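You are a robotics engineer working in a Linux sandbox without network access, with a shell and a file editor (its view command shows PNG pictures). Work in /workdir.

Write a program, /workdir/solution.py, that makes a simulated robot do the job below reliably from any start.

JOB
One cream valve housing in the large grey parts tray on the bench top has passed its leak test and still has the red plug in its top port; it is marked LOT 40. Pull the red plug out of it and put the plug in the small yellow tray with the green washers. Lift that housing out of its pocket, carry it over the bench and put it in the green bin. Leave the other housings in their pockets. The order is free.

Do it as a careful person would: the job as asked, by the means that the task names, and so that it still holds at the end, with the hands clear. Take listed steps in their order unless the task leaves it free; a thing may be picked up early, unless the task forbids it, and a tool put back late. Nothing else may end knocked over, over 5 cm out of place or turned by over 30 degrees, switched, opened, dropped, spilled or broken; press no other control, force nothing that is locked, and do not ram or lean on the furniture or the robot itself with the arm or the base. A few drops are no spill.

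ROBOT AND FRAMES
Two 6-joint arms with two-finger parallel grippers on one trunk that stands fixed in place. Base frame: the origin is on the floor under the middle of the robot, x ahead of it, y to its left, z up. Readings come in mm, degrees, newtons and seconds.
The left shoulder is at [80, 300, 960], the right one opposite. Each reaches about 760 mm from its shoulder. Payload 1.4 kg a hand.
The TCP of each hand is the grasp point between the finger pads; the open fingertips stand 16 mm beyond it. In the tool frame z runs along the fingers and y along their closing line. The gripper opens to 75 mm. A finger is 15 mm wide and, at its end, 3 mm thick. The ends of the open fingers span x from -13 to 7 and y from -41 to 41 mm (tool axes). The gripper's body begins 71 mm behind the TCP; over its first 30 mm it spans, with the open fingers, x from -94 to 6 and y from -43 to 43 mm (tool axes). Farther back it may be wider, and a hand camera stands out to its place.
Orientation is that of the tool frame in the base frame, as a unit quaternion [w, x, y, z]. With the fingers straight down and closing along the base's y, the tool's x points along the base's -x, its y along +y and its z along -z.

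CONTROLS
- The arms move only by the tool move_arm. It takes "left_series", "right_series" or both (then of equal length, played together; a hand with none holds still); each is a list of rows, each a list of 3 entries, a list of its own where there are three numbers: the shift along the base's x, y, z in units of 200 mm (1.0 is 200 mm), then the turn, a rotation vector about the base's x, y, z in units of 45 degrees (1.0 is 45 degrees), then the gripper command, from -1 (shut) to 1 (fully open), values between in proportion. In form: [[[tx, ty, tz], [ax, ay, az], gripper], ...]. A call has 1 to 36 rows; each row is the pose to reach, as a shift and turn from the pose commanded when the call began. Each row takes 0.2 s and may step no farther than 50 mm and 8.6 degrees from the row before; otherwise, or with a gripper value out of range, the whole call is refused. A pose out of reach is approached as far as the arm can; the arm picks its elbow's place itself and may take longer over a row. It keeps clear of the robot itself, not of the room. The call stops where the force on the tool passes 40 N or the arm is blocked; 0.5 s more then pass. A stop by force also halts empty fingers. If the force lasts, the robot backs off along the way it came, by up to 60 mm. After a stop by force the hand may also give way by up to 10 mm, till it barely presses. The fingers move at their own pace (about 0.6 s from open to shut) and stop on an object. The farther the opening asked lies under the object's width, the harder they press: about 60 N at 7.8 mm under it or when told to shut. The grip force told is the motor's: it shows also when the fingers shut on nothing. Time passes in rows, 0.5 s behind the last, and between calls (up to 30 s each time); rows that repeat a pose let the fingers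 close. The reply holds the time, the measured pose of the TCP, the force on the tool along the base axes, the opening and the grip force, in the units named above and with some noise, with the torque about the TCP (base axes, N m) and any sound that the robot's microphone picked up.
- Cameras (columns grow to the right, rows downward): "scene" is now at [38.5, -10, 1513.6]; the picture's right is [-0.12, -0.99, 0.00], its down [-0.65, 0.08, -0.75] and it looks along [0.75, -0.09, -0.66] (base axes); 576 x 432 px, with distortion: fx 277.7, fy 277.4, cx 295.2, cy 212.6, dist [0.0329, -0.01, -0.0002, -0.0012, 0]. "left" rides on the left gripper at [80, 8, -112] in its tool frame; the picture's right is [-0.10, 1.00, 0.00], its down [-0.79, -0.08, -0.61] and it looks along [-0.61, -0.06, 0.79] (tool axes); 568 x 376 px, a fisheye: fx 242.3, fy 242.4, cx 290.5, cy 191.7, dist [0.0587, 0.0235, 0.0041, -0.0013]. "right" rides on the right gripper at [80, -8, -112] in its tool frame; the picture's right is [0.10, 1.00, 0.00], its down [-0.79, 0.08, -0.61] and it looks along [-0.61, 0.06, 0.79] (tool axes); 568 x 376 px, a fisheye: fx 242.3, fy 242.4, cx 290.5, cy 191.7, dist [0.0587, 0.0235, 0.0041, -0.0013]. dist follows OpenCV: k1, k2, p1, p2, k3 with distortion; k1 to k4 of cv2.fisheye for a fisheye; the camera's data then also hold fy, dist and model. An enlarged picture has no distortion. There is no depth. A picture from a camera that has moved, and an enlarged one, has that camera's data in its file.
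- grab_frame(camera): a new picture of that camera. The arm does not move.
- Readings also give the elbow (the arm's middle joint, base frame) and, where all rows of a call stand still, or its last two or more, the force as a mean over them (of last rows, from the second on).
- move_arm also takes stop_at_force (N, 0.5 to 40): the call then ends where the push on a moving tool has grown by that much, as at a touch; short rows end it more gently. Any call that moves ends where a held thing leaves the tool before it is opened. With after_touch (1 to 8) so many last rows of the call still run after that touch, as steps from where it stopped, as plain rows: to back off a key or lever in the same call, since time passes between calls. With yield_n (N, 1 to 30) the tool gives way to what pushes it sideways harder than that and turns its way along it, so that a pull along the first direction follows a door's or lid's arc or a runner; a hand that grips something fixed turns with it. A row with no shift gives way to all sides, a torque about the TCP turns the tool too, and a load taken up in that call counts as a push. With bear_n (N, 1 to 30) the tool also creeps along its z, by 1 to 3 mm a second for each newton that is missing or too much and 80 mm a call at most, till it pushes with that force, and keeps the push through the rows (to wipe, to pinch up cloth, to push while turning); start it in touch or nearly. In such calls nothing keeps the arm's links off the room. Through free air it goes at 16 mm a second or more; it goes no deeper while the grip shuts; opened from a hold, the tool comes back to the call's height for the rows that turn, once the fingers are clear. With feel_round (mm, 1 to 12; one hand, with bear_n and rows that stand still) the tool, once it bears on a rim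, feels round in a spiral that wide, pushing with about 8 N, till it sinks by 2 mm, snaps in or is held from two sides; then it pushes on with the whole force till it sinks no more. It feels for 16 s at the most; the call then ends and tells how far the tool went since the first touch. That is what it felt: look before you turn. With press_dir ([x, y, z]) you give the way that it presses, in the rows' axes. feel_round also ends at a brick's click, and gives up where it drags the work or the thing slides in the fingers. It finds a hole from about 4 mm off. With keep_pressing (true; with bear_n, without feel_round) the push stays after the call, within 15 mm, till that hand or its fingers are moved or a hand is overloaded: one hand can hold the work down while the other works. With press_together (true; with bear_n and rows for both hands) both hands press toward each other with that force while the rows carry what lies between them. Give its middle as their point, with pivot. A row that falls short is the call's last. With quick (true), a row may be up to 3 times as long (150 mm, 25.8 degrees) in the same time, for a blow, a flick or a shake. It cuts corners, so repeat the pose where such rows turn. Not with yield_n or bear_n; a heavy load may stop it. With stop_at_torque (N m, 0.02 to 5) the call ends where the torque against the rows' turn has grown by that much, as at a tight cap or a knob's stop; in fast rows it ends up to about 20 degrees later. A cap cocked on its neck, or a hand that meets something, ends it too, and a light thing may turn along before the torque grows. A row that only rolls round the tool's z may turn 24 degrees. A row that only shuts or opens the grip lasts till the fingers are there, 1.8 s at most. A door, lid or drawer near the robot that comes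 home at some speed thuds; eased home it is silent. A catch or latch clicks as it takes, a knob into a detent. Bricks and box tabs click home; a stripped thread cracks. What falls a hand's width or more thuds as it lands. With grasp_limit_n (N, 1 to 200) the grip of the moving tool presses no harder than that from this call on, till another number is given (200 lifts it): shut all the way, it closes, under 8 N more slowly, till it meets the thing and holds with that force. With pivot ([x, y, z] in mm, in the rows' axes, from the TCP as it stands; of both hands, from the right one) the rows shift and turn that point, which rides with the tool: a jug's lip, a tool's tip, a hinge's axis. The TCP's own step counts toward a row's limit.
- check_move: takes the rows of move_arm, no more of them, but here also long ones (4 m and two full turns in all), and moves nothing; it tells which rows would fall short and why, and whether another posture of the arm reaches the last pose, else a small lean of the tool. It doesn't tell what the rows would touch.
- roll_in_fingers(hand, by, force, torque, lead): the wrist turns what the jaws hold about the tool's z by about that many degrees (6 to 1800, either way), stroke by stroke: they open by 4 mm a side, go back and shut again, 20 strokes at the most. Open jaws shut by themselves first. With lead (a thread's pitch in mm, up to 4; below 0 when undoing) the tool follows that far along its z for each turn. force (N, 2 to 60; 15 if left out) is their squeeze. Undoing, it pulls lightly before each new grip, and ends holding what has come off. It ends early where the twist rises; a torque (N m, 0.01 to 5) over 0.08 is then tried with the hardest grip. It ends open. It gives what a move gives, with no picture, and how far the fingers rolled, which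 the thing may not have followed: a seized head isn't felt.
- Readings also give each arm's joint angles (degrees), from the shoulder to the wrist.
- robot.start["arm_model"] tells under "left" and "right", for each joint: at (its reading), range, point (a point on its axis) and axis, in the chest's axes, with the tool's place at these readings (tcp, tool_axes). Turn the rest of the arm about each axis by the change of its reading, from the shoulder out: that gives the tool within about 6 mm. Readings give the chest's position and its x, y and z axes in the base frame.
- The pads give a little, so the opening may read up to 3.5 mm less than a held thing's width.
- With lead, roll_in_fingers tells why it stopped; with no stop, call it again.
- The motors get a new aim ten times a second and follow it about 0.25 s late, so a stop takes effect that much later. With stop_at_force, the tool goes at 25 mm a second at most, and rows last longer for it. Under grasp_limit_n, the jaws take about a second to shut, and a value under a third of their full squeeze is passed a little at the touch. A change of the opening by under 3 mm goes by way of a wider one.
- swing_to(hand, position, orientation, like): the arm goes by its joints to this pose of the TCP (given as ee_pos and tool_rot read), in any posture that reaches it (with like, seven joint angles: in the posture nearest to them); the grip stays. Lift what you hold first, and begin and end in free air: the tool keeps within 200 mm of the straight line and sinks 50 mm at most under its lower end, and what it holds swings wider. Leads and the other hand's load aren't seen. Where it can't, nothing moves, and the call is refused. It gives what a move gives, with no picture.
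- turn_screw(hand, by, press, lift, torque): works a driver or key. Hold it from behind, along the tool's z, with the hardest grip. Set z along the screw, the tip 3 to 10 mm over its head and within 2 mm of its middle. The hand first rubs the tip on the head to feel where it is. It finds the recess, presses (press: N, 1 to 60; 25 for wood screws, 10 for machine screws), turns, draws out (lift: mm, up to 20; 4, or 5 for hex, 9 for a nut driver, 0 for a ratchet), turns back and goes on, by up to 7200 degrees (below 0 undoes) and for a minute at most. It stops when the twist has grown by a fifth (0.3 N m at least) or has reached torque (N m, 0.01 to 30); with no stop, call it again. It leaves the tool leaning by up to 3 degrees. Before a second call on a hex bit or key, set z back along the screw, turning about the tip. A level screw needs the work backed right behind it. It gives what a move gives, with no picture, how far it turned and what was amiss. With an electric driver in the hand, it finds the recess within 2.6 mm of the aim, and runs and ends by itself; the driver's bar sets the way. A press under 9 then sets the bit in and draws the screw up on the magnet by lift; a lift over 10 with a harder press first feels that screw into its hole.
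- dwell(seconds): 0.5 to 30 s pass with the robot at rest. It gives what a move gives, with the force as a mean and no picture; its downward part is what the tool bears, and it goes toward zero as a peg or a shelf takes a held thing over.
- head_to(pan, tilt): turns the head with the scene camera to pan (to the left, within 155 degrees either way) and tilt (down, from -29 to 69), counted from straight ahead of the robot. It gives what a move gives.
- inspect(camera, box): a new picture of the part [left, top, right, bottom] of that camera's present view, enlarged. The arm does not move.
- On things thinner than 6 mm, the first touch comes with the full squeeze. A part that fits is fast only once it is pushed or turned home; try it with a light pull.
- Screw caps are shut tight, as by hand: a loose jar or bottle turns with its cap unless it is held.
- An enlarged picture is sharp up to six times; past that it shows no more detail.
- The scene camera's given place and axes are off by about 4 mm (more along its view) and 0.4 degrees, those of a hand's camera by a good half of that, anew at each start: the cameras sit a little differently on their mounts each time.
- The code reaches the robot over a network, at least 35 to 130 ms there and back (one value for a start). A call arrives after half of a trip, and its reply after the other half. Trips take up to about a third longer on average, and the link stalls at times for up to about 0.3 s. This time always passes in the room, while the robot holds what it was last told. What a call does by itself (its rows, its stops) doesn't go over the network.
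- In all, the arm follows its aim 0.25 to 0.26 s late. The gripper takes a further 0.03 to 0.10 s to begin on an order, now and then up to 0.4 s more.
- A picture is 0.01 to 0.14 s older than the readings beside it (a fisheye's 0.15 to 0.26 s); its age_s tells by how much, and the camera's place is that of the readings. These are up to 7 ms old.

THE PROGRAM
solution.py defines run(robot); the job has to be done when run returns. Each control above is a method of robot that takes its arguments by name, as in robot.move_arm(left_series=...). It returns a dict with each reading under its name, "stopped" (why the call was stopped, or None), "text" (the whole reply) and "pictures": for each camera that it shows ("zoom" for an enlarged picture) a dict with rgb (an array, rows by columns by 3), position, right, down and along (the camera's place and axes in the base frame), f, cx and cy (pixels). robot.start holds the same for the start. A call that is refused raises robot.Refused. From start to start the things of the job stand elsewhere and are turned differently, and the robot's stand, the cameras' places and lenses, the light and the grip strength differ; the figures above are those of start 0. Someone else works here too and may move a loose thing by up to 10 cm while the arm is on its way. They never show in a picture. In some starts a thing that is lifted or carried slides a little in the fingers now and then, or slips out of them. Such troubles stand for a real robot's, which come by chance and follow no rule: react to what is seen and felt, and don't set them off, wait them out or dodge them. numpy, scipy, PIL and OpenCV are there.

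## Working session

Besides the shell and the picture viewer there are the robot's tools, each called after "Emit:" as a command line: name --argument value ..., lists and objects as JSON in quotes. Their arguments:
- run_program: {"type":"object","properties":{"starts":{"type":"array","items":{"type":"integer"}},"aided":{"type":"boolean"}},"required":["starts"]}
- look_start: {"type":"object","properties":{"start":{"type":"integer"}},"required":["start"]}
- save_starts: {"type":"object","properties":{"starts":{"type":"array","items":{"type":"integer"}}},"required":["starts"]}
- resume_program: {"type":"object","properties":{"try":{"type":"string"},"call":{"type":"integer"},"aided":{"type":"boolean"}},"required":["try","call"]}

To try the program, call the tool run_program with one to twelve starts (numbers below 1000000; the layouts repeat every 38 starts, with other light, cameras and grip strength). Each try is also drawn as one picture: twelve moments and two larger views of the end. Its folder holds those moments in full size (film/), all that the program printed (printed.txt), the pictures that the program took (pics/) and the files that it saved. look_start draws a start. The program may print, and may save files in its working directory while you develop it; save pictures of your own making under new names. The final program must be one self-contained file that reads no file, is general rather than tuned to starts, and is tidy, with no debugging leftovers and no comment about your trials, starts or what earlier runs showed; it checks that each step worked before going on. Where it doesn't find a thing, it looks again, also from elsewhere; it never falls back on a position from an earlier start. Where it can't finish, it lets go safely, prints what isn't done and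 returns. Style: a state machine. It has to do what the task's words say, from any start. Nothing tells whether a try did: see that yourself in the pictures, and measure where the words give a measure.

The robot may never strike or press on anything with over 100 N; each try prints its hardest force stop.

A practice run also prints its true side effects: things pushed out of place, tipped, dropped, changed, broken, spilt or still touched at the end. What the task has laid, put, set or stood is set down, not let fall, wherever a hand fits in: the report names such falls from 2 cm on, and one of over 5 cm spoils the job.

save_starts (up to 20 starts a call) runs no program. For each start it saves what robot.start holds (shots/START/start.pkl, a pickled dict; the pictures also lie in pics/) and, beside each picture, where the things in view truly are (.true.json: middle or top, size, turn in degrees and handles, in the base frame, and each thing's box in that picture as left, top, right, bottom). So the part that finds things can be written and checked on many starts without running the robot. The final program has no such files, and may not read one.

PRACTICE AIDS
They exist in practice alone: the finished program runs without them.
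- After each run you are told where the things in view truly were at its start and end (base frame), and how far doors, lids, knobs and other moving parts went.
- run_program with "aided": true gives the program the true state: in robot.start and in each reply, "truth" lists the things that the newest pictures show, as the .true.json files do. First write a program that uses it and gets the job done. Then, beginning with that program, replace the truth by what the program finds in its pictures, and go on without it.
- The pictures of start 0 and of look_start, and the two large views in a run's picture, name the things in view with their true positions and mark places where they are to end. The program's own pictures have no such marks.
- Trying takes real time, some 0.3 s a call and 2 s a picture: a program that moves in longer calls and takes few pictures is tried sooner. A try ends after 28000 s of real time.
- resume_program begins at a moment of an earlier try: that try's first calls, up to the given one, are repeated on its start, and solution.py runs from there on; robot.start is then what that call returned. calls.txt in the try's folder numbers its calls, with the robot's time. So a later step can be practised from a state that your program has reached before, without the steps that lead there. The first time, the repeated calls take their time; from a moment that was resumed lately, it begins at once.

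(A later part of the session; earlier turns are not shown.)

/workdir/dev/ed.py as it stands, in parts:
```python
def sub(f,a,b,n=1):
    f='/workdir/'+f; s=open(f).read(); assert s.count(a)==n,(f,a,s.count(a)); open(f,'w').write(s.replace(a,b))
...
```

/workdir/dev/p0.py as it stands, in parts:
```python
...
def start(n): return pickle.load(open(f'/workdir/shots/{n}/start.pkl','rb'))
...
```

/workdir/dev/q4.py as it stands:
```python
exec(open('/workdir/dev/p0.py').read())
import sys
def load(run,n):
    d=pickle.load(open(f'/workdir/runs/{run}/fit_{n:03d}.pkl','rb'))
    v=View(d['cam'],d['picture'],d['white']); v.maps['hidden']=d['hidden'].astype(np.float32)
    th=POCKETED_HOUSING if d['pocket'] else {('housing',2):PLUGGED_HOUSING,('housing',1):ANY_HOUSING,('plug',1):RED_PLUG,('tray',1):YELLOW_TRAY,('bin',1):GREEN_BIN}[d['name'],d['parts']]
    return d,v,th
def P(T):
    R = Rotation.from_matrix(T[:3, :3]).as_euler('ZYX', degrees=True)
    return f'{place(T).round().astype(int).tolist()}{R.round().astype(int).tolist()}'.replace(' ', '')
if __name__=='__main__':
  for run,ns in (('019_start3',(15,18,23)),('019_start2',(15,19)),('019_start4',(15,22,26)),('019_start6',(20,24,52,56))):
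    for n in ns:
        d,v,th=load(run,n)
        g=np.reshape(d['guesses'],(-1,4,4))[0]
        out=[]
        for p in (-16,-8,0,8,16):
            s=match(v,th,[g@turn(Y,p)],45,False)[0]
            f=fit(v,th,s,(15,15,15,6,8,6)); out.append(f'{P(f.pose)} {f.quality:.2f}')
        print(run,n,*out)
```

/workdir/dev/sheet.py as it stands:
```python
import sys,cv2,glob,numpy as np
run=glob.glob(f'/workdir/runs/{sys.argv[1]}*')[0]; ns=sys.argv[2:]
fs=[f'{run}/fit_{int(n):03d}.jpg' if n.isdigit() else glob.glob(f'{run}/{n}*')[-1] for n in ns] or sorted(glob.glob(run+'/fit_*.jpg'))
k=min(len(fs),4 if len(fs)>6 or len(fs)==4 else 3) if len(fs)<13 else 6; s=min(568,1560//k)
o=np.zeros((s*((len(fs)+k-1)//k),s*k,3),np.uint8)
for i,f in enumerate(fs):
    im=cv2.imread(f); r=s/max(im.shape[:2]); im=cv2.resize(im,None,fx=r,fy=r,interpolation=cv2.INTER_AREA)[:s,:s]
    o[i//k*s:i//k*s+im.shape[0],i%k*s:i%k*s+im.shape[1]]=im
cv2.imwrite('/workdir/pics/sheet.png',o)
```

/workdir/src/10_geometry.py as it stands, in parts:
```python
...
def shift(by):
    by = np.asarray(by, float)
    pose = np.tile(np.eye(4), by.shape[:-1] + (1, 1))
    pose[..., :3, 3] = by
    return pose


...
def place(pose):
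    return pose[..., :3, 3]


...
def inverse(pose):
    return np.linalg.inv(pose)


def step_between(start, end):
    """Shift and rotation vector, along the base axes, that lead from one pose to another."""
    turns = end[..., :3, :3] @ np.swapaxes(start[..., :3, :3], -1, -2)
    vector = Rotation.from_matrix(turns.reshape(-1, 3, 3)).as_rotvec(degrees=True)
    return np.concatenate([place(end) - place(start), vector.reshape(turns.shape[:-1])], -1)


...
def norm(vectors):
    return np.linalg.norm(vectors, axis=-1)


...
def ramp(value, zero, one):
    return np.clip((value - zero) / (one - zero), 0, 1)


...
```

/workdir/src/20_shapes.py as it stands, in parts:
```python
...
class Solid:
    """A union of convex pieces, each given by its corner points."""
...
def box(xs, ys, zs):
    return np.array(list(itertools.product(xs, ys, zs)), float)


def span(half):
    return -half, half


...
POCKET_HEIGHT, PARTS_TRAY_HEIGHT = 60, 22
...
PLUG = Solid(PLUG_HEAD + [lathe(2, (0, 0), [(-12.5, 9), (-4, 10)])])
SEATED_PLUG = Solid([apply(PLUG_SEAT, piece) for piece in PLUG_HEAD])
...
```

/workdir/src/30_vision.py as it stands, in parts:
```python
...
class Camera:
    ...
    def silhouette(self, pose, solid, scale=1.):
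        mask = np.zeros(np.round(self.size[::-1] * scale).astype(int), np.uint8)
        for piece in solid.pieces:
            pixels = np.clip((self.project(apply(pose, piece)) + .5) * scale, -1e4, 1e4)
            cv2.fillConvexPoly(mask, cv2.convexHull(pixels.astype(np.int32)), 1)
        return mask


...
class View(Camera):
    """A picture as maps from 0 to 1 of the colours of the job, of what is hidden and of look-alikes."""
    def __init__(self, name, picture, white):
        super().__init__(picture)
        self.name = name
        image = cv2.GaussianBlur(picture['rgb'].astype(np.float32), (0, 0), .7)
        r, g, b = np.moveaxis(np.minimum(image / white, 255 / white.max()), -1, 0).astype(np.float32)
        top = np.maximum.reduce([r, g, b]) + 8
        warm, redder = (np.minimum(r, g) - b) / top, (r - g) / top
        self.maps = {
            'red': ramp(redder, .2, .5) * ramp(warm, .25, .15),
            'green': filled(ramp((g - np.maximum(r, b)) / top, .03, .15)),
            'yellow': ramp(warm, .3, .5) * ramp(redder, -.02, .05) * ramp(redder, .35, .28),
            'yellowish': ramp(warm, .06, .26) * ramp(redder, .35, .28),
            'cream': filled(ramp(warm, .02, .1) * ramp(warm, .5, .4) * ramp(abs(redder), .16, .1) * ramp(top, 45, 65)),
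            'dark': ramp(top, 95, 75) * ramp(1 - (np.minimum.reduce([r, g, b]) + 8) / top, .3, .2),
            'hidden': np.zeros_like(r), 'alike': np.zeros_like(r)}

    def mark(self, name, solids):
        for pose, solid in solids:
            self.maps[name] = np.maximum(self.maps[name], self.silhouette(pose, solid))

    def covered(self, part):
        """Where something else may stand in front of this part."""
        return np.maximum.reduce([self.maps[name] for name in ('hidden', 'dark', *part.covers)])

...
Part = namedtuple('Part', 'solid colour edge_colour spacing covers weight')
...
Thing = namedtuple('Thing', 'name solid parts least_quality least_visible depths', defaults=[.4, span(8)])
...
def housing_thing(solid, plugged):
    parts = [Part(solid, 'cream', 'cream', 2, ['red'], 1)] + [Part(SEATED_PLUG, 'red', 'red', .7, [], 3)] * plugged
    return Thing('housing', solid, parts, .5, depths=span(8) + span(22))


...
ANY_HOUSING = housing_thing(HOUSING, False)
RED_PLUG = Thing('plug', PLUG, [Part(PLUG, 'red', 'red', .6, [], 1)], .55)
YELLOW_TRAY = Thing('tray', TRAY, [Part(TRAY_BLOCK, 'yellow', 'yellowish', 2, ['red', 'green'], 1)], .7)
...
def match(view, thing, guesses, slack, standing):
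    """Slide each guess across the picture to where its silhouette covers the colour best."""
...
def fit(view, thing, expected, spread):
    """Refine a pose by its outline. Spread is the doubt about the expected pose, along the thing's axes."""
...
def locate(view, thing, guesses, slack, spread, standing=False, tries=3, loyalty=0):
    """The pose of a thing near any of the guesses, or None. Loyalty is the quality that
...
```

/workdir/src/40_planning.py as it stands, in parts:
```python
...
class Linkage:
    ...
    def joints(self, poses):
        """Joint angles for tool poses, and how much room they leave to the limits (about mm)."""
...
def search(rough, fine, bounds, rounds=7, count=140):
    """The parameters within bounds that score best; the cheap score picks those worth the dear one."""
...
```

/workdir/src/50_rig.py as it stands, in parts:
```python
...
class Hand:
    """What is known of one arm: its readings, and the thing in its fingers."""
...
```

View /workdir/pics/sheet_a.png

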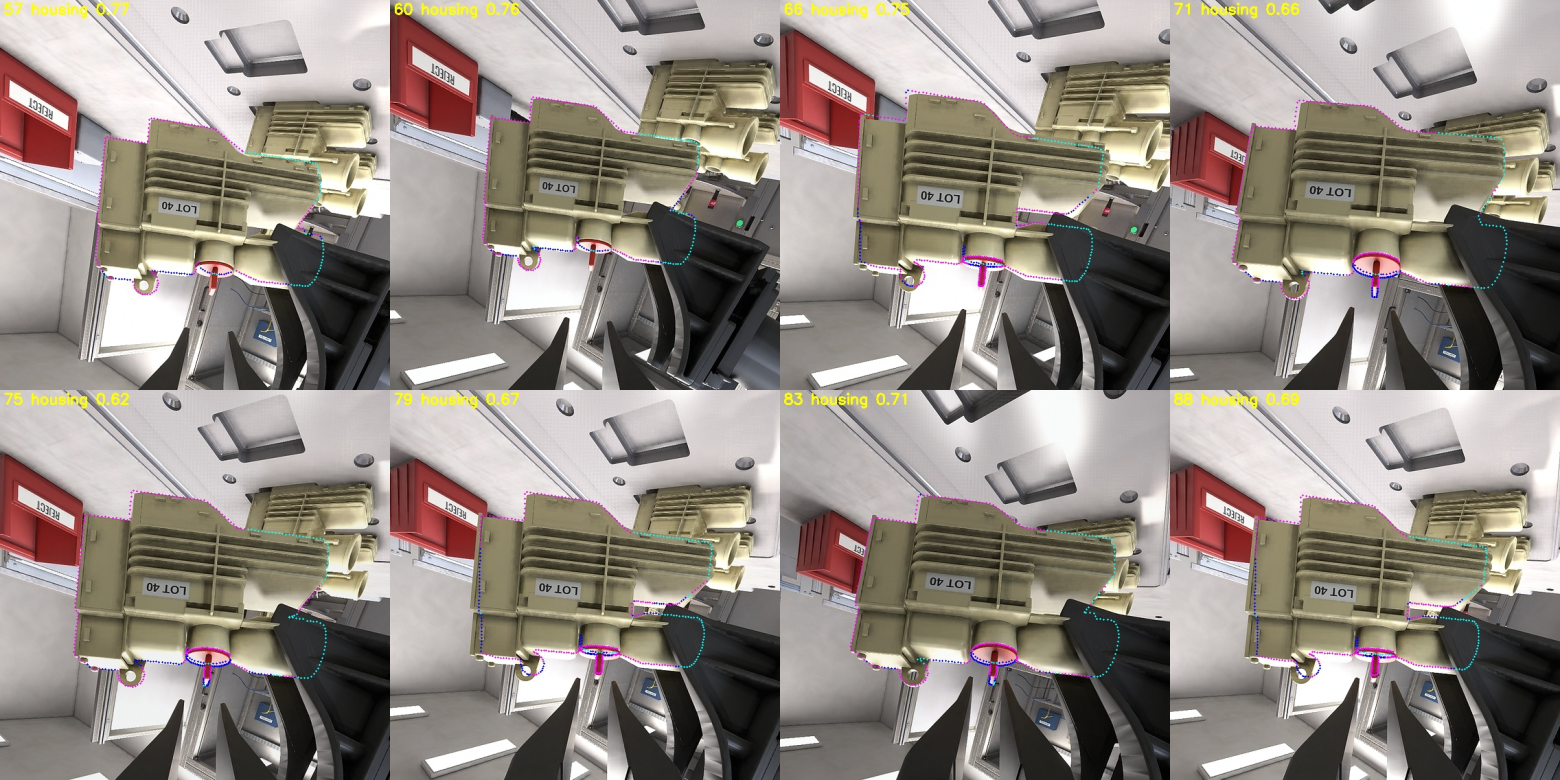

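View /workdir/pics/sheet.png

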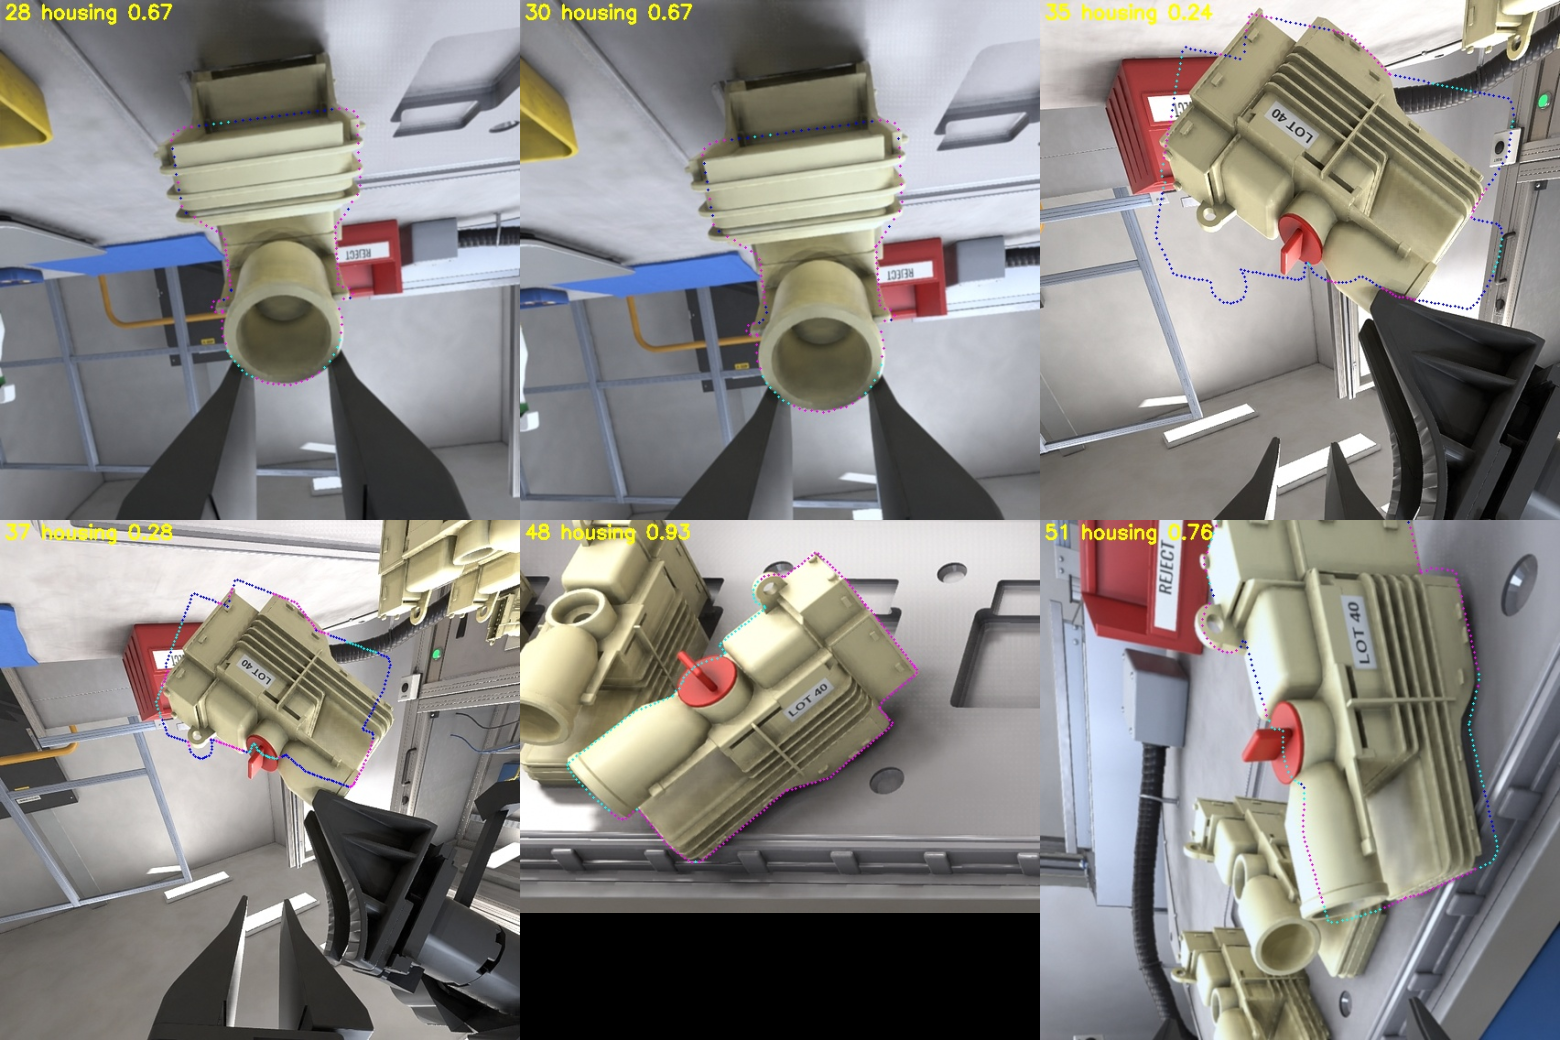

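```bash
cd /workdir && cat > dev/q12.py <<'E'
import glob,re
for d in sorted(glob.glob('runs/0[23]*_start*')):
    try: L=open(d+'/trace.txt').read().split('\n')
    except: continue
    w={}; out=[]; flag=False
    for l in L:
        m=re.search(r'^ *(\d+) .*grip (left|right) 0 ([\d.]+)',l)
        if m: w[m[2]]=float(m[3]); out.append(f'{m[1]} G{m[2][0]} {m[3]}') if float(m[3])>8 else 0
        m=re.search(r'^ *(\d+) .*held (left|right) (\S+) ([\d.]+)',l)
        if m and w.get(m[2],0)>8 and abs(float(m[4])-w[m[2]])>1.5: flag=True; out.append(f'{m[1]} h{m[2][0]} {m[3]} {m[4]}')
        m=re.search(r'^ *(\d+) .*SETBACK.*(slipped.*)',l)
        if m: flag=True; out.append(f'{m[1]} {m[2][8:]}')
    if flag: print(d[5:], '|'.join(out)[:420])
E
python3 dev/q12.py; cat dev/drop.py
```

```text
022_start23 27 Gl 37.2|28 out of the left hand|51 Gl 37.7|163 Gr 26.7
024_start0 22 Gl 37.1|30 out of the left hand|54 Gl 37.0|167 Gr 31.5
024_start1 25 Gl 37.7|67 out of the right hand|95 Gr 31.6|154 Gl 27.6
024_start34 23 Gl 37.2|68 out of the right hand|117 Gr 26.8
024_start35 27 Gl 37.5|69 out of the left hand|142 Gl 26.5|188 Gl 35.6|241 Gr 13.9|276 Gr 13.5|305 Gr 13.1
024_start7 24 Gl 37.6|103 out of the left hand|130 Gl 37.8|156 Gr 26.8
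024_start8 22 Gl 37.3|106 Gr 31.4|114 out of the right hand
025_start2 27 Gl 37.5|35 out of the left hand|54 Gl 19.9|160 Gr 35.0
025_start35 28 Gl 37.7|66 out of the left hand|125 Gl 37.6|145 Gr 31.2
025_start36 24 Gl 37.5|32 out of the left hand|54 Gl 19.7|197 Gr 31.0
025_start37 22 Gl 37.8|30 out of the left hand|49 Gl 20.0|133 Gr 31.5
025_start4 28 Gl 37.7|36 out of the left hand|54 Gl 19.7|156 Gr 31.2
025_start5 22 Gl 37.4|30 out of the left hand|53 Gl 19.5|136 Gr 31.3
025_start6 28 Gl 37.4|29 out of the left hand|56 Gl 37.7|64 out of the left hand|87 Gl 36.2|123 hl [-67,-10,26][156,36,142] 34.6
025_start8 29 Gl 37.5|111 Gr 31.2|119 out of the right hand
026_start10 24 Gl 37.4|32 out of the left hand
026_start11 24 Gl 37.8|32 out of the left hand|58 Gl 37.3|146 Gr 27.1
026_start12 20 Gl 37.6|35 out of the left hand|57 Gl 20.4|132 Gr 30.9
026_start13 22 Gl 37.7|67 out of the left hand|128 Gl 37.5|146 Gr 35.0|163 out of the right hand
026_start14 24 Gl 37.4|96 out of the left hand|128 Gl 34.9|151 Gr 26.9
026_start15 26 Gl 37.7|121 Gr 31.3|129 out of the right hand
026_start16 28 Gl 37.8|62 out of the right hand|98 Gr 31.4
026_start36 28 Gl 37.6|36 out of the left hand|62 Gl 35.0|143 Gr 31.4
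026_start6 27 Gl 37.2|35 out of the left hand|56 Gl 19.7|173 Gr 35.0
026_start9 22 Gl 37.2|30 out of the left hand|49 Gl 37.2|137 Gr 35.1
027_start18 49 Gl 37.2|160 Gr 33.7|169 hr [56,1,25][-5,27,176] 30.9|172 hr [54,1,27][-4,26,176] 30.9
027_start22 35 Gl 37.7|128 Gr 35.2|139 out of the right hand
029_start24 38 Gl 37.4|123 Gr 35.1|131 hr [58,3,33][-1,31,179] 31.2|136 hr [58,3,34][-1,32,179] 31.2
030_start1030 24 Gl 37.2|26 out of the left hand|53 Gl 37.2|148 Gr 26.9
030_start1037 24 Gl 37.3|111 Gr 34.6|116 hr [58,-3,31][1,66,-180] 26.8|119 hr [57,-3,33][1,66,-179] 26.8|149 hr [56,-3,38][1,68,-179] 26.6|178 hr [55,-2,39][1,69,-179] 26.6|208 hr [52,-2,41][0,70,-180] 26.6|229 out of the right hand
033_start1042 25 Gl 37.7|28 hl [-55,-1,36][179,67,179] 29.0|30 hl [-55,-1,36][179,67,178] 29.0|38 out of the left hand|68 Gl 35.4|154 Gr 26.8


# ---- DEV: deliberate drops, to practise the recovery
_PLAN = {(514.0, -285.0): [['pull_plug', 'left', 'after', 1]], (564.0, -266.0): [['pull_plug', 'left', 'mid', 1]], (458.0, -287.0): [['pull_plug', 'left', 'mid', 1]], (525.0, -269.0): [['pull_plug', 'left', 'after', 1]], (536.0, -230.0): [['pull_plug', 'left', 'mid', 1]], (485.0, -327.0): [['pull_plug', 'left', 'after', 1]], (495.0, -249.0): [['stow_plug', 'left', 'mid', 1]], (500.0, -310.0): [['hand_over', 'left', 'mid', 1]], (501.0, -247.0): [['stow_housing', 'right', 'mid', 1]], (518.0, -211.0): [['stow_plug', 'right', 'mid', 1]]}
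_say0 = _say
def _say(*a):
    if a[0] == 'STATE': _S['state'], _S['count'] = a[1], Counter()
    _say0(*a)
_init = Rig.__init__
def _init2(self, robot):
    _init(self, robot)
    b = [x for x in robot.start['truth'] if x['name'] == 'green parts bin'][0]['centre'][:2]
    _S['drops'] = min(_PLAN.items(), key=lambda kv: norm(np.subtract(kv[0], b)))[1]
Rig.__init__ = _init2
def _drop(rig, event):
    _S['count'][event] += 1
    for d in _S['drops']:
        if d[0] == _S['state'] and d[2] == event and d[3] == _S['count'][event]:
            _S['drops'].remove(d); hand = getattr(rig, d[1]); _say('   DROP', d, _p(hand.pose @ hand.held))
            row = lambda g: [[0, 0, 0], [0, 0, 0], g]
            _S['n'] += 1
            rig.robot.move_arm(**{d[1] + '_series': [row(min(1, 2 * (hand.width + 20) / 75 - 1))] * 6 + [row(-1)] * 4})
            return rig.call('dwell', seconds=.5)
_travel = Rig.travel
def _travel2(self, hand, goal, *a):
    _drop(self, 'before'); _S['intravel'] = True
    _travel(self, hand, goal, *a); _S['intravel'] = False
    _drop(self, 'after')
Rig.travel = _travel2
_follow = Rig.follow
def _follow2(self, hand, path, pace):
    if len(path) > 50 and hand.load and any(d[0] == _S['state'] and d[2] == 'mid' and d[1] == hand.side for d in _S['drops']):
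        _follow(self, hand, path[:30], pace); _drop(self, 'mid'); path = path[29:]
    _follow(self, hand, path, pace)
Rig.follow = _follow2
```

```bash
cd /workdir && cat > dev/q13.py <<'E'
import pickle,sys
exec(''.join(open(f).read() for f in sorted(__import__('glob').glob('/workdir/src/*.py'))))
np.set_printoptions(precision=1,suppress=True,linewidth=200)
st=pickle.load(open('shots/23/start.pkl','rb'))
h=Hand('right',st)
def T(p,e):
    t=shift(p); t[:3,:3]=Rotation.from_euler('ZYX',e,degrees=True).as_matrix(); return t
low=T([0,2,75],[-103,-28,24])@T([61,1,35],[0,30,-180])
print(h.linkage.limits.T)
for p,e in (([562,-312,870],[4,5,1]),([564,-310,871],[4,4,2]),([566,-312,877],[4,6,2]),([568,-314,884],[4,8,2])):
    g=T(p,e)@low; print(place(g),*h.linkage.joints(g), *h.linkage.joints(T(p,e)@shift(Z*8)@low))
E
python3 dev/q13.py; cat dev/q10.py; cat dev/q11.py; python3 - <<'E'
import pickle,numpy as np,cv2
d=pickle.load(open('/workdir/runs/033_start1044/fit_088.pkl','rb'))
im=d['picture']['rgb']; print(im.shape,d['white'])
cv2.imwrite('/workdir/pics/p.png',im[:,:,::-1])
E
```

```text
[[-148.  -88.    2.  -88.    2. -118.]
 [ 173.  118.  175.   88.  178.  118.]]
[ 554.3 -347.6 1003. ] [ -1.   38.1  50.3  75.6  88.3 -93.4] 26.008619364010485 [ -1.   39.3  46.5  78.3  88.3 -93.4] 20.9244293297931
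[ 554.1 -348.  1003.2] [ -1.5  36.8  52.5  73.8  87.2 -93.4] 29.27662875885352 [ -1.5  37.8  49.   76.3  87.2 -93.4] 24.264761549894672
[ 560.8 -349.7 1009.6] [ -1.6  43.7  38.8  82.7  87.3 -93.6] 12.24609365373965 [ -1.6  45.9  32.7  86.5  87.3 -93.6] 3.736822784772471
[ 567.4 -351.4 1016.7] [ -1.7  56.   13.7  97.4  87.5 -93.7] -23.565167285885025 [ -1.7  55.3  13.7  98.1  87.5 -93.7] -25.177938019892565
__name__='x'
exec(open('/workdir/dev/q4.py').read())
import glob,os,re
def one(f):
    run,n=f.split('/')[-2],int(f[-7:-4])
    d,v,th=load(run,n)
    if d['cam']=='scene' or d['q']<.5: return
    hid=d['hidden'].astype(np.uint8)
    if d['cam']!='scene':
        dark=cv2.dilate((v.maps['dark']>.3).astype(np.uint8),np.ones((9,9)))
        v.maps['alike']=hid.astype(np.float32); v.maps['hidden']=(hid&dark).astype(np.float32)
    a,k=d['args']
    if k.get('standing') or 'loyalty' not in k: return
    G=np.reshape(d['guesses'],(-1,4,4)); ray=(place(G[-1])-place(G[0]))/8
    if d['name']=='housing': d['guesses']=np.concatenate([G,shift(np.outer((-22,22),ray))@G[0]]); k['tries']=len(d['guesses'])
    new=locate(v,th._replace(least_quality=.55),d['guesses'],*a,**k)
    if new is None: return
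    q=fit(v,th,new,a[1]); g=np.reshape(d['guesses'],(-1,4,4))[0]
    return run,n,d['cam'],step_between(d['pose'],new),step_between(g,d['pose']),step_between(g,new),d['q'],q.quality,new,k.get('loyalty',0),d['name']
fs=sorted(glob.glob('/workdir/runs/029*/fit_*.pkl')+glob.glob('/workdir/runs/030*/fit_*.pkl'))
k=int(sys.argv[1]); pickle.dump([r for r in map(one,fs[k::2]) if r],open(f'/tmp/q10_{k}.pkl','wb'))
__name__='x'
exec(open('/workdir/dev/q4.py').read())
import sys
ims=[]
for a in sys.argv[1:]:
    run,n=a.split(':'); n=int(n)
    d,v,th=load(run,n)
    hid=d['hidden'].astype(np.uint8)
    dark=cv2.dilate((v.maps['dark']>.3).astype(np.uint8),np.ones((9,9)))
    if d["cam"]!="scene": v.maps["alike"]=hid.astype(np.float32); v.maps['hidden']=(hid&dark).astype(np.float32)
    A,k=d['args']
    new=locate(v,th._replace(least_quality=0),d['guesses'],*A,**k)
    im=overlay(d['picture']['rgb'],v,th,new)
    cs,_=cv2.findContours(hid,cv2.RETR_LIST,cv2.CHAIN_APPROX_SIMPLE); cv2.drawContours(im,cs,-1,(0,255,0),1)
    cv2.putText(im,f'{run[-4:]}:{n}',(5,25),0,.8,(255,255,0),2)
    s=fit(v,th,new,A[1]); print(a,P(new),step_between(d['pose'],new).round(),round(s.quality,2),round(s.support,2))
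    ims.append(cv2.resize(im,(im.shape[1]*440//im.shape[0],440))[:,:480])
grid(ims,4,'/workdir/pics/p.png')
(568, 568, 3) [1.0212766  0.99493671 0.98401742]
```

View /workdir/pics/p.png

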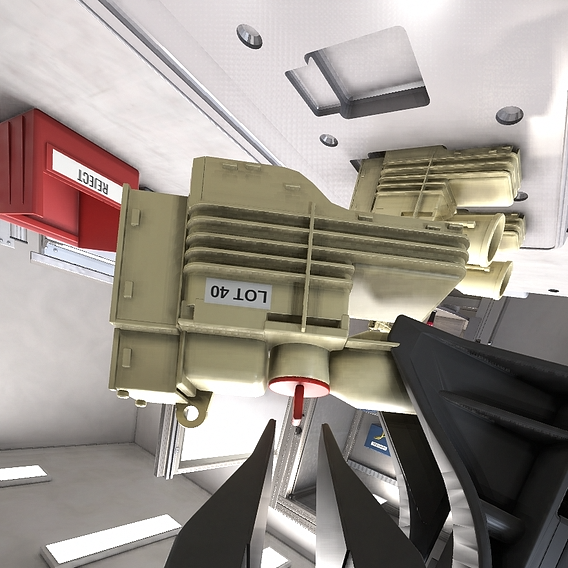

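```bash
cd /workdir && cat dev/q4.py | head -40; nproc; cat dev/ed.py
```

```text
exec(open('/workdir/dev/p0.py').read())
import sys
def load(run,n):
    d=pickle.load(open(f'/workdir/runs/{run}/fit_{n:03d}.pkl','rb'))
    v=View(d['cam'],d['picture'],d['white']); v.maps['hidden']=d['hidden'].astype(np.float32)
    th=POCKETED_HOUSING if d['pocket'] else {('housing',2):PLUGGED_HOUSING,('housing',1):ANY_HOUSING,('plug',1):RED_PLUG,('tray',1):YELLOW_TRAY,('bin',1):GREEN_BIN}[d['name'],d['parts']]
    return d,v,th
def P(T):
    R = Rotation.from_matrix(T[:3, :3]).as_euler('ZYX', degrees=True)
    return f'{place(T).round().astype(int).tolist()}{R.round().astype(int).tolist()}'.replace(' ', '')
if __name__=='__main__':
  for run,ns in (('019_start3',(15,18,23)),('019_start2',(15,19)),('019_start4',(15,22,26)),('019_start6',(20,24,52,56))):
    for n in ns:
        d,v,th=load(run,n)
        g=np.reshape(d['guesses'],(-1,4,4))[0]
        out=[]
        for p in (-16,-8,0,8,16):
            s=match(v,th,[g@turn(Y,p)],45,False)[0]
            f=fit(v,th,s,(15,15,15,6,8,6)); out.append(f'{P(f.pose)} {f.quality:.2f}')
        print(run,n,*out)
2
def sub(f,a,b,n=1):
    f='/workdir/'+f; s=open(f).read(); assert s.count(a)==n,(f,a,s.count(a)); open(f,'w').write(s.replace(a,b))
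G,S,V,P,R,J=('src/'+n+'.py' for n in '10_geometry 20_shapes 30_vision 40_planning 50_rig 60_job'.split())
```

```bash
cd /workdir && cat > dev/q14.py <<'E'
# offline: does a glare layer steady the approach fits?   q14.py PART
__name__='x'
exec(open('/workdir/dev/q4.py').read())
import glob,os
cv2.setNumThreads(1)
base=View.covered
def variant(v,d,lo,hi):
    raw=cv2.GaussianBlur(d['picture']['rgb'].astype(np.float32),(0,0),.7).min(-1)
    v.maps['glare']=ramp(raw,lo,hi).astype(np.float32) if lo else np.zeros_like(raw)
View.covered=lambda self,part: np.maximum(base(self,part),self.maps['glare'])
VARS=eval(sys.argv[2])
def one(f):
    run,n=f.split('/')[-2],int(f[-7:-4])
    d,v,th=load(run,n)
    a,k=d['args']
    if d['cam']=='scene' or d['q']<.5 or not k.get('loyalty'): return
    p=[pickle.load(open(g,'rb')) for g in sorted(glob.glob(f'/workdir/runs/{run}/fit_0[01]*.pkl'))[:5]]
    pocket=[x['pose'] for x in p if x['pocket'] and x['cam']=='scene'][0]
    v.mark('alike',[(pocket,Solid([box(span(76),(y-36,y+36),span(POCKET_HEIGHT-8))])) for y in (210,315)])
    out=[]
    for lo,hi in VARS:
        variant(v,d,lo,hi)
        new=locate(v,th._replace(least_quality=.3),d['guesses'],*a,**k)
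        out.append(None if new is None else (new,fit(v,th,new,a[1]).quality))
    return run,n,d['cam'],d['name'],k['loyalty'],np.reshape(d['guesses'],(-1,4,4))[0],out
fs=sorted(glob.glob('/workdir/runs/033*/fit_*.pkl'))
k=int(sys.argv[1]); pickle.dump([r for r in map(one,fs[k::2]) if r],open(f'/tmp/q14_{k}.pkl','wb'))
E
cat > dev/q14b.py <<'E'
__name__='x'
exec(open('/workdir/dev/q4.py').read())
R=sorted(pickle.load(open('/tmp/q14_0.pkl','rb'))+pickle.load(open('/tmp/q14_1.pkl','rb')),key=lambda r:r[:2])
D=[]
for a,b in zip(R,R[1:]):
    if a[0]==b[0] and a[2:5]==b[2:5] and a[4]==.004 and b[1]-a[1]<10 and all(a[6]) and all(b[6]):
        e=[step_between(x[0],y[0]) for x,y in zip(a[6],b[6])]
        e=np.array([[norm(s[:3]),norm(s[3:])] for s in e]); D.append(e)
        if np.ptp(e,axis=0).max()>3: print(a[0][-4:],a[1],b[1],a[2],e.round().astype(int).tolist(),[round(float(y[1]),2) for y in b[6]])
D=np.array(D); print(len(D),'mean',D.mean(0).round(2).tolist(),'p90',np.percentile(D,90,axis=0).round(1).tolist())
for name in ('housing','plug'):
    H=[r for r in R if r[4]==.011 and r[3]==name and all(r[6])]
    E=np.array([[[norm(s[:3]),norm(s[3:])] for s in (step_between(r[5],x[0]) for x in r[6])] for r in H])
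    print('held',name,len(H),E.mean(0).round(2).tolist(),np.mean([[x[1] for x in r[6]] for r in H],axis=0).round(2))
E
export OMP_NUM_THREADS=1 OPENBLAS_NUM_THREADS=1; time (for k in 0 1; do python3 dev/q14.py $k "[(0,0),(225,245),(205,235)]" & done; wait); python3 dev/q14b.py
```

```text
1038 15 19 left [[3, 3], [3, 3], [7, 6]] [0.74, 0.71, 0.72]
1038 111 114 right [[8, 12], [8, 12], [14, 18]] [0.98, 0.98, 0.95]
1039 102 105 right [[4, 5], [4, 5], [3, 1]] [0.96, 0.96, 0.96]
1040 42 48 right [[3, 0], [4, 4], [3, 2]] [0.57, 0.65, 0.74]
1040 48 51 right [[2, 3], [3, 4], [2, 1]] [0.64, 0.71, 0.81]
1042 51 54 left [[6, 6], [6, 1], [6, 1]] [0.67, 0.73, 0.74]
1042 138 141 right [[2, 1], [10, 4], [2, 5]] [0.78, 0.79, 0.82]
1043 18 22 left [[3, 3], [5, 2], [10, 9]] [0.75, 0.78, 0.86]
1044 37 44 right [[11, 14], [3, 6], [3, 7]] [0.7, 0.85, 0.87]
1044 60 66 right [[10, 11], [6, 8], [3, 6]] [0.74, 0.86, 0.87]
1044 66 71 right [[10, 7], [4, 4], [1, 1]] [0.66, 0.69, 0.72]
1044 75 79 right [[11, 8], [1, 1], [1, 0]] [0.67, 0.74, 0.77]
1044 79 83 right [[11, 8], [3, 1], [3, 1]] [0.71, 0.73, 0.74]
1044 83 88 right [[11, 9], [5, 4], [5, 4]] [0.69, 0.78, 0.81]
1044 178 181 right [[2, 5], [3, 5], [6, 3]] [0.95, 0.96, 0.97]
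1047 32 37 right [[4, 1], [3, 3], [4, 4]] [0.67, 0.77, 0.79]
1047 102 104 right [[0, 0], [1, 0], [6, 7]] [0.91, 0.95, 0.96]
1047 104 107 right [[3, 4], [3, 1], [3, 4]] [0.91, 0.92, 0.93]
1047 107 111 right [[11, 5], [1, 1], [1, 0]] [0.88, 0.95, 0.92]
1047 111 114 right [[3, 2], [12, 7], [3, 3]] [0.8, 0.85, 0.93]
1049 38 40 right [[9, 10], [13, 12], [10, 11]] [0.79, 0.86, 0.86]
1049 122 125 right [[2, 2], [4, 8], [3, 8]] [0.93, 0.95, 0.95]
1049 125 129 right [[4, 1], [6, 7], [6, 7]] [0.92, 0.94, 0.94]
86 mean [[3.65, 2.62], [3.42, 2.41], [3.4, 2.45]] p90 [[7.9, 6.0], [6.1, 5.1], [5.9, 6.0]]
held housing 64 [[3.46, 1.24], [3.45, 1.23], [3.81, 1.53]] [0.8 0.8 0.8]
held plug 24 [[3.65, 9.98], [3.62, 9.45], [3.66, 9.0]] [0.9 0.9 0.9]
real	2m38.781s
user	5m4.337s
sys	0m1.971s
```

```bash
cd /workdir && sed -n '/STATE hand_over/,/STATE stow_housing/p' runs/033_start1038/trace.txt | cut -c1-170; python3 dev/sheet.py 033_start1038 33 103 107 111 114 133
```

```text
101  103.2 STATE hand_over
103  105.3   see left housing FAIL [412,186,1013][-19,3,1] [0.35, 0.47, 0.39, 0.45] 0.48 d [-16, 5, -8, 0, 1, -1]
105  106.9   see left housing FAIL [412,186,1013][-19,3,1] [0.36, 0.46, 0.41, 0.45] 0.47 d [-16, 5, -9, 0, 2, -1]
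107  108.4   see left housing OK [424,183,1023][-15,-2,-10] [0.54, 0.6, 0.5, 0.3] 0.67 d [-4, 2, 2, -12, 0, 3]
107  108.4   held left [-53,-6,27][154,61,154] 36.7
108  113.0   travel left [416,79,1073][45,42,133] [-1, 5, 3, -1, 3, 0]
108  113.0   meet right 45.8 [62,0,36][0,30,180]
109  116.7   travel right [387,-88,1143][-79,35,-156] [1, 5, 4, 0, 1, 0]
111  117.8   see right housing OK [439,31,1035][-81,20,28] [0.84, 0.89, 0.85, 0.87] 0.92 d [10, -3, -11, 13, -7, 8]
114  121.1   see right housing OK [441,30,1030][-77,26,29] [0.97, 0.94, 0.94, 0.94] 0.97 d [3, -1, -5, 7, 0, 3]
117  123.7   see right housing OK [442,31,1028][-78,28,32] [0.96, 0.96, 0.97, 0.96] 0.97 d [1, 1, -2, 2, -2, -2]
121  127.7   see right housing OK [441,31,1030][-77,28,31] [0.91, 0.9, 0.87, 0.87] 0.93 d [-1, 1, 1, -1, 1, 1]
127  134.1   settle right [ 0.5  0.2  0.9  0.  -0.1  0. ] room 112
128  135.5   grip right 0 26.8 [438,-40,1029][-53,51,-132]
129  136.7   grip left 75 74.7 [418,81,1080][45,44,133]
131  142.3   travel left [290,490,1130][-165,50,-180] [4, -1, 3, 0, 0, -1]
133  143.4   see right housing OK [442,30,1027][-78,27,31] [0.8, 0.82, 0.81, 0.61] 0.82 d [1, -1, 1, 0, 0, 0]
133  143.4   held right [61,-1,35][0,31,-180] 26.8
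133  143.4 STATE stow_housing
```

View /workdir/pics/sheet.png

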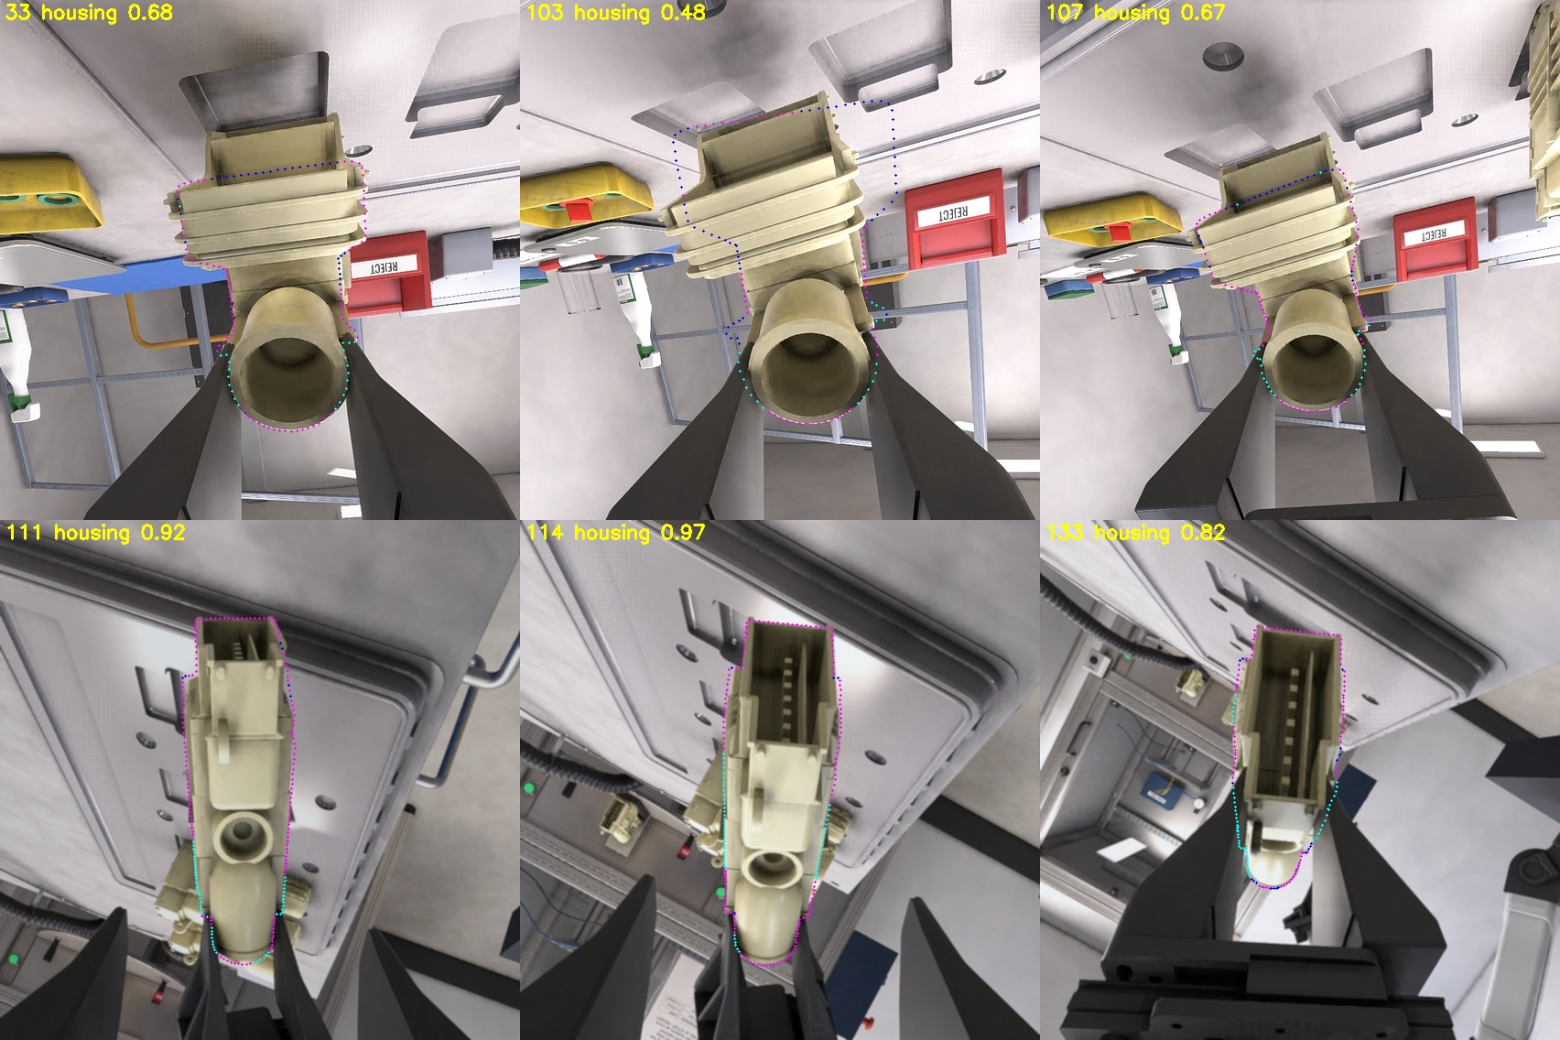

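```bash
cd /workdir && python3 - <<'E'
exec(open('/workdir/dev/ed.py').read())
sub(V,"""            'hidden': np.zeros_like(r), 'alike': np.zeros_like(r)}""","""            'glare': ramp(image.min(-1), 225, 245) * (name != 'scene'),
            'hidden': np.zeros_like(r), 'alike': np.zeros_like(r)}""")
sub(V,"""    parts = [Part(solid, 'cream', 'cream', 2, ['red'], 1)] + [Part(SEATED_PLUG, 'red', 'red', .7, [], 3)] * plugged
    return Thing('housing', solid, parts, .5, depths=span(8) + span(22))""","""    body, plug = Part(solid, 'cream', 'cream', 2, ['red', 'glare'], 1), Part(SEATED_PLUG, 'red', 'red', .7, ['glare'], 3)
    return Thing('housing', solid, [body] + [plug] * plugged, .5, depths=span(8) + span(22))""")
sub(V,"[Part(PLUG, 'red', 'red', .6, [], 1)]","[Part(PLUG, 'red', 'red', .6, ['glare'], 1)]")
sub(V,'''"""Where something else may stand in front of this part."""''','''"""Where something else may stand in front of this part, or outshine it."""''')
E
cat > dev/q15.py <<'E'
# offline: in-hand fits of the left hand against the helper's later view
__name__='x'
exec(open('/workdir/dev/q4.py').read())
import glob,os
cv2.setNumThreads(1)
out=[]
for run in sorted(glob.glob('/workdir/runs/03[03]*'))[int(sys.argv[1])::2]:
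    fs=sorted(glob.glob(run+'/fit_*.pkl')); ds=[pickle.load(open(f,'rb')) for f in fs]; run=run.split('/')[-1]
    for i,d in enumerate(ds[:-2]):
        a,k=d['args']
        if d['cam']=='left' and k.get('loyalty')==.011 and d['q']>.58 and ds[i+1]['cam']=='right' and ds[i+1]['args'][1].get('loyalty')==.004:
            seq=[e for e in ds[i+1:i+4] if e['cam']=='right' and e['args'][1].get('loyalty')==.004 and e['q']>.55]
            if not seq: continue
            g0=np.reshape(ds[i+1]['guesses'],(-1,4,4))[0]
            _,v,th=load(run,int(fs[i][-7:-4]))
            if run<'033': v.maps['hidden']*=cv2.dilate((v.maps['dark']>.3).astype(np.uint8),np.ones((9,9)))
            G=np.reshape(d['guesses'],(-1,4,4))
            starts=[*match(v,th,G,a[0],False),G[0]]
            S=[fit(v,th,s,a[1]) for s in starts]
            sil=[]
            for s in S:
                m=v.silhouette(s.pose,th.solid)>0; c=(v.maps['cream']>.5); n,lab=cv2.connectedComponents(c.astype(np.uint8))
                ids=np.unique(lab[m&c]); big=np.isin(lab,ids[ids>0]); sil.append((big&~m).sum()/m.sum())
            out.append((run,fs[i][-7:-4],[(s.quality,s.support,step_between(G[0],s.pose),step_between(np.eye(4),inverse(g0@inverse(d['pose'])@s.pose)@seq[-1]['pose']),x) for s,x in zip(S,sil)]))
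pickle.dump(out,open(f'/tmp/q15_{sys.argv[1]}.pkl','wb'))
E
cat > dev/q15b.py <<'E'
import pickle,numpy as np
R=sorted(pickle.load(open('/tmp/q15_0.pkl','rb'))+pickle.load(open('/tmp/q15_1.pkl','rb')),key=lambda r:r[:2])
n=np.linalg.norm
for loy,ex in ((.011,0),(.008,0),(.006,0),(.004,0),(.002,0),(0,0),(.011,1),(.006,1),(.004,1),(.004,2)):
    E=[max(S,key=lambda s:s[0]+s[1]/3-loy*n(s[2][3:])-ex*s[4]) for _,_,S in R]
    r=np.array([e[3][3:] for e in E]); t=np.array([n(e[3][:3]) for e in E])
    print(loy,ex,len(E),'pitch',r[:,1].mean().round(1),abs(r[:,1]).mean().round(1),np.percentile(abs(r[:,1]),90).round(1),'all',n(r,axis=1).mean().round(1),np.percentile(n(r,axis=1),90).round(1),'mm',t.mean().round(1))
E
export OMP_NUM_THREADS=1 OPENBLAS_NUM_THREADS=1; time (for k in 0 1; do python3 dev/q15.py $k & done; wait); python3 dev/q15b.py
```

```text
0.011 0 50 pitch 0.1 2.6 4.9 all 6.0 9.3 mm 19.1
0.008 0 50 pitch 0.1 2.6 4.9 all 6.0 9.3 mm 19.1
0.006 0 50 pitch 0.1 2.6 4.9 all 6.0 9.3 mm 19.1
0.004 0 50 pitch 0.4 2.8 5.3 all 6.1 9.4 mm 18.8
0.002 0 50 pitch 0.4 2.8 5.3 all 6.1 9.4 mm 18.8
0 0 50 pitch 0.4 2.8 5.3 all 6.1 9.4 mm 18.8
0.011 1 50 pitch 0.1 2.6 4.9 all 6.0 9.3 mm 19.1
0.006 1 50 pitch 0.4 2.8 5.3 all 6.1 9.4 mm 18.8
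0.004 1 50 pitch 0.4 2.8 5.3 all 6.1 9.4 mm 18.8
0.004 2 50 pitch 0.4 2.8 5.3 all 6.1 9.4 mm 18.8
real	0m10.585s
user	0m19.418s
sys	0m0.722s
```

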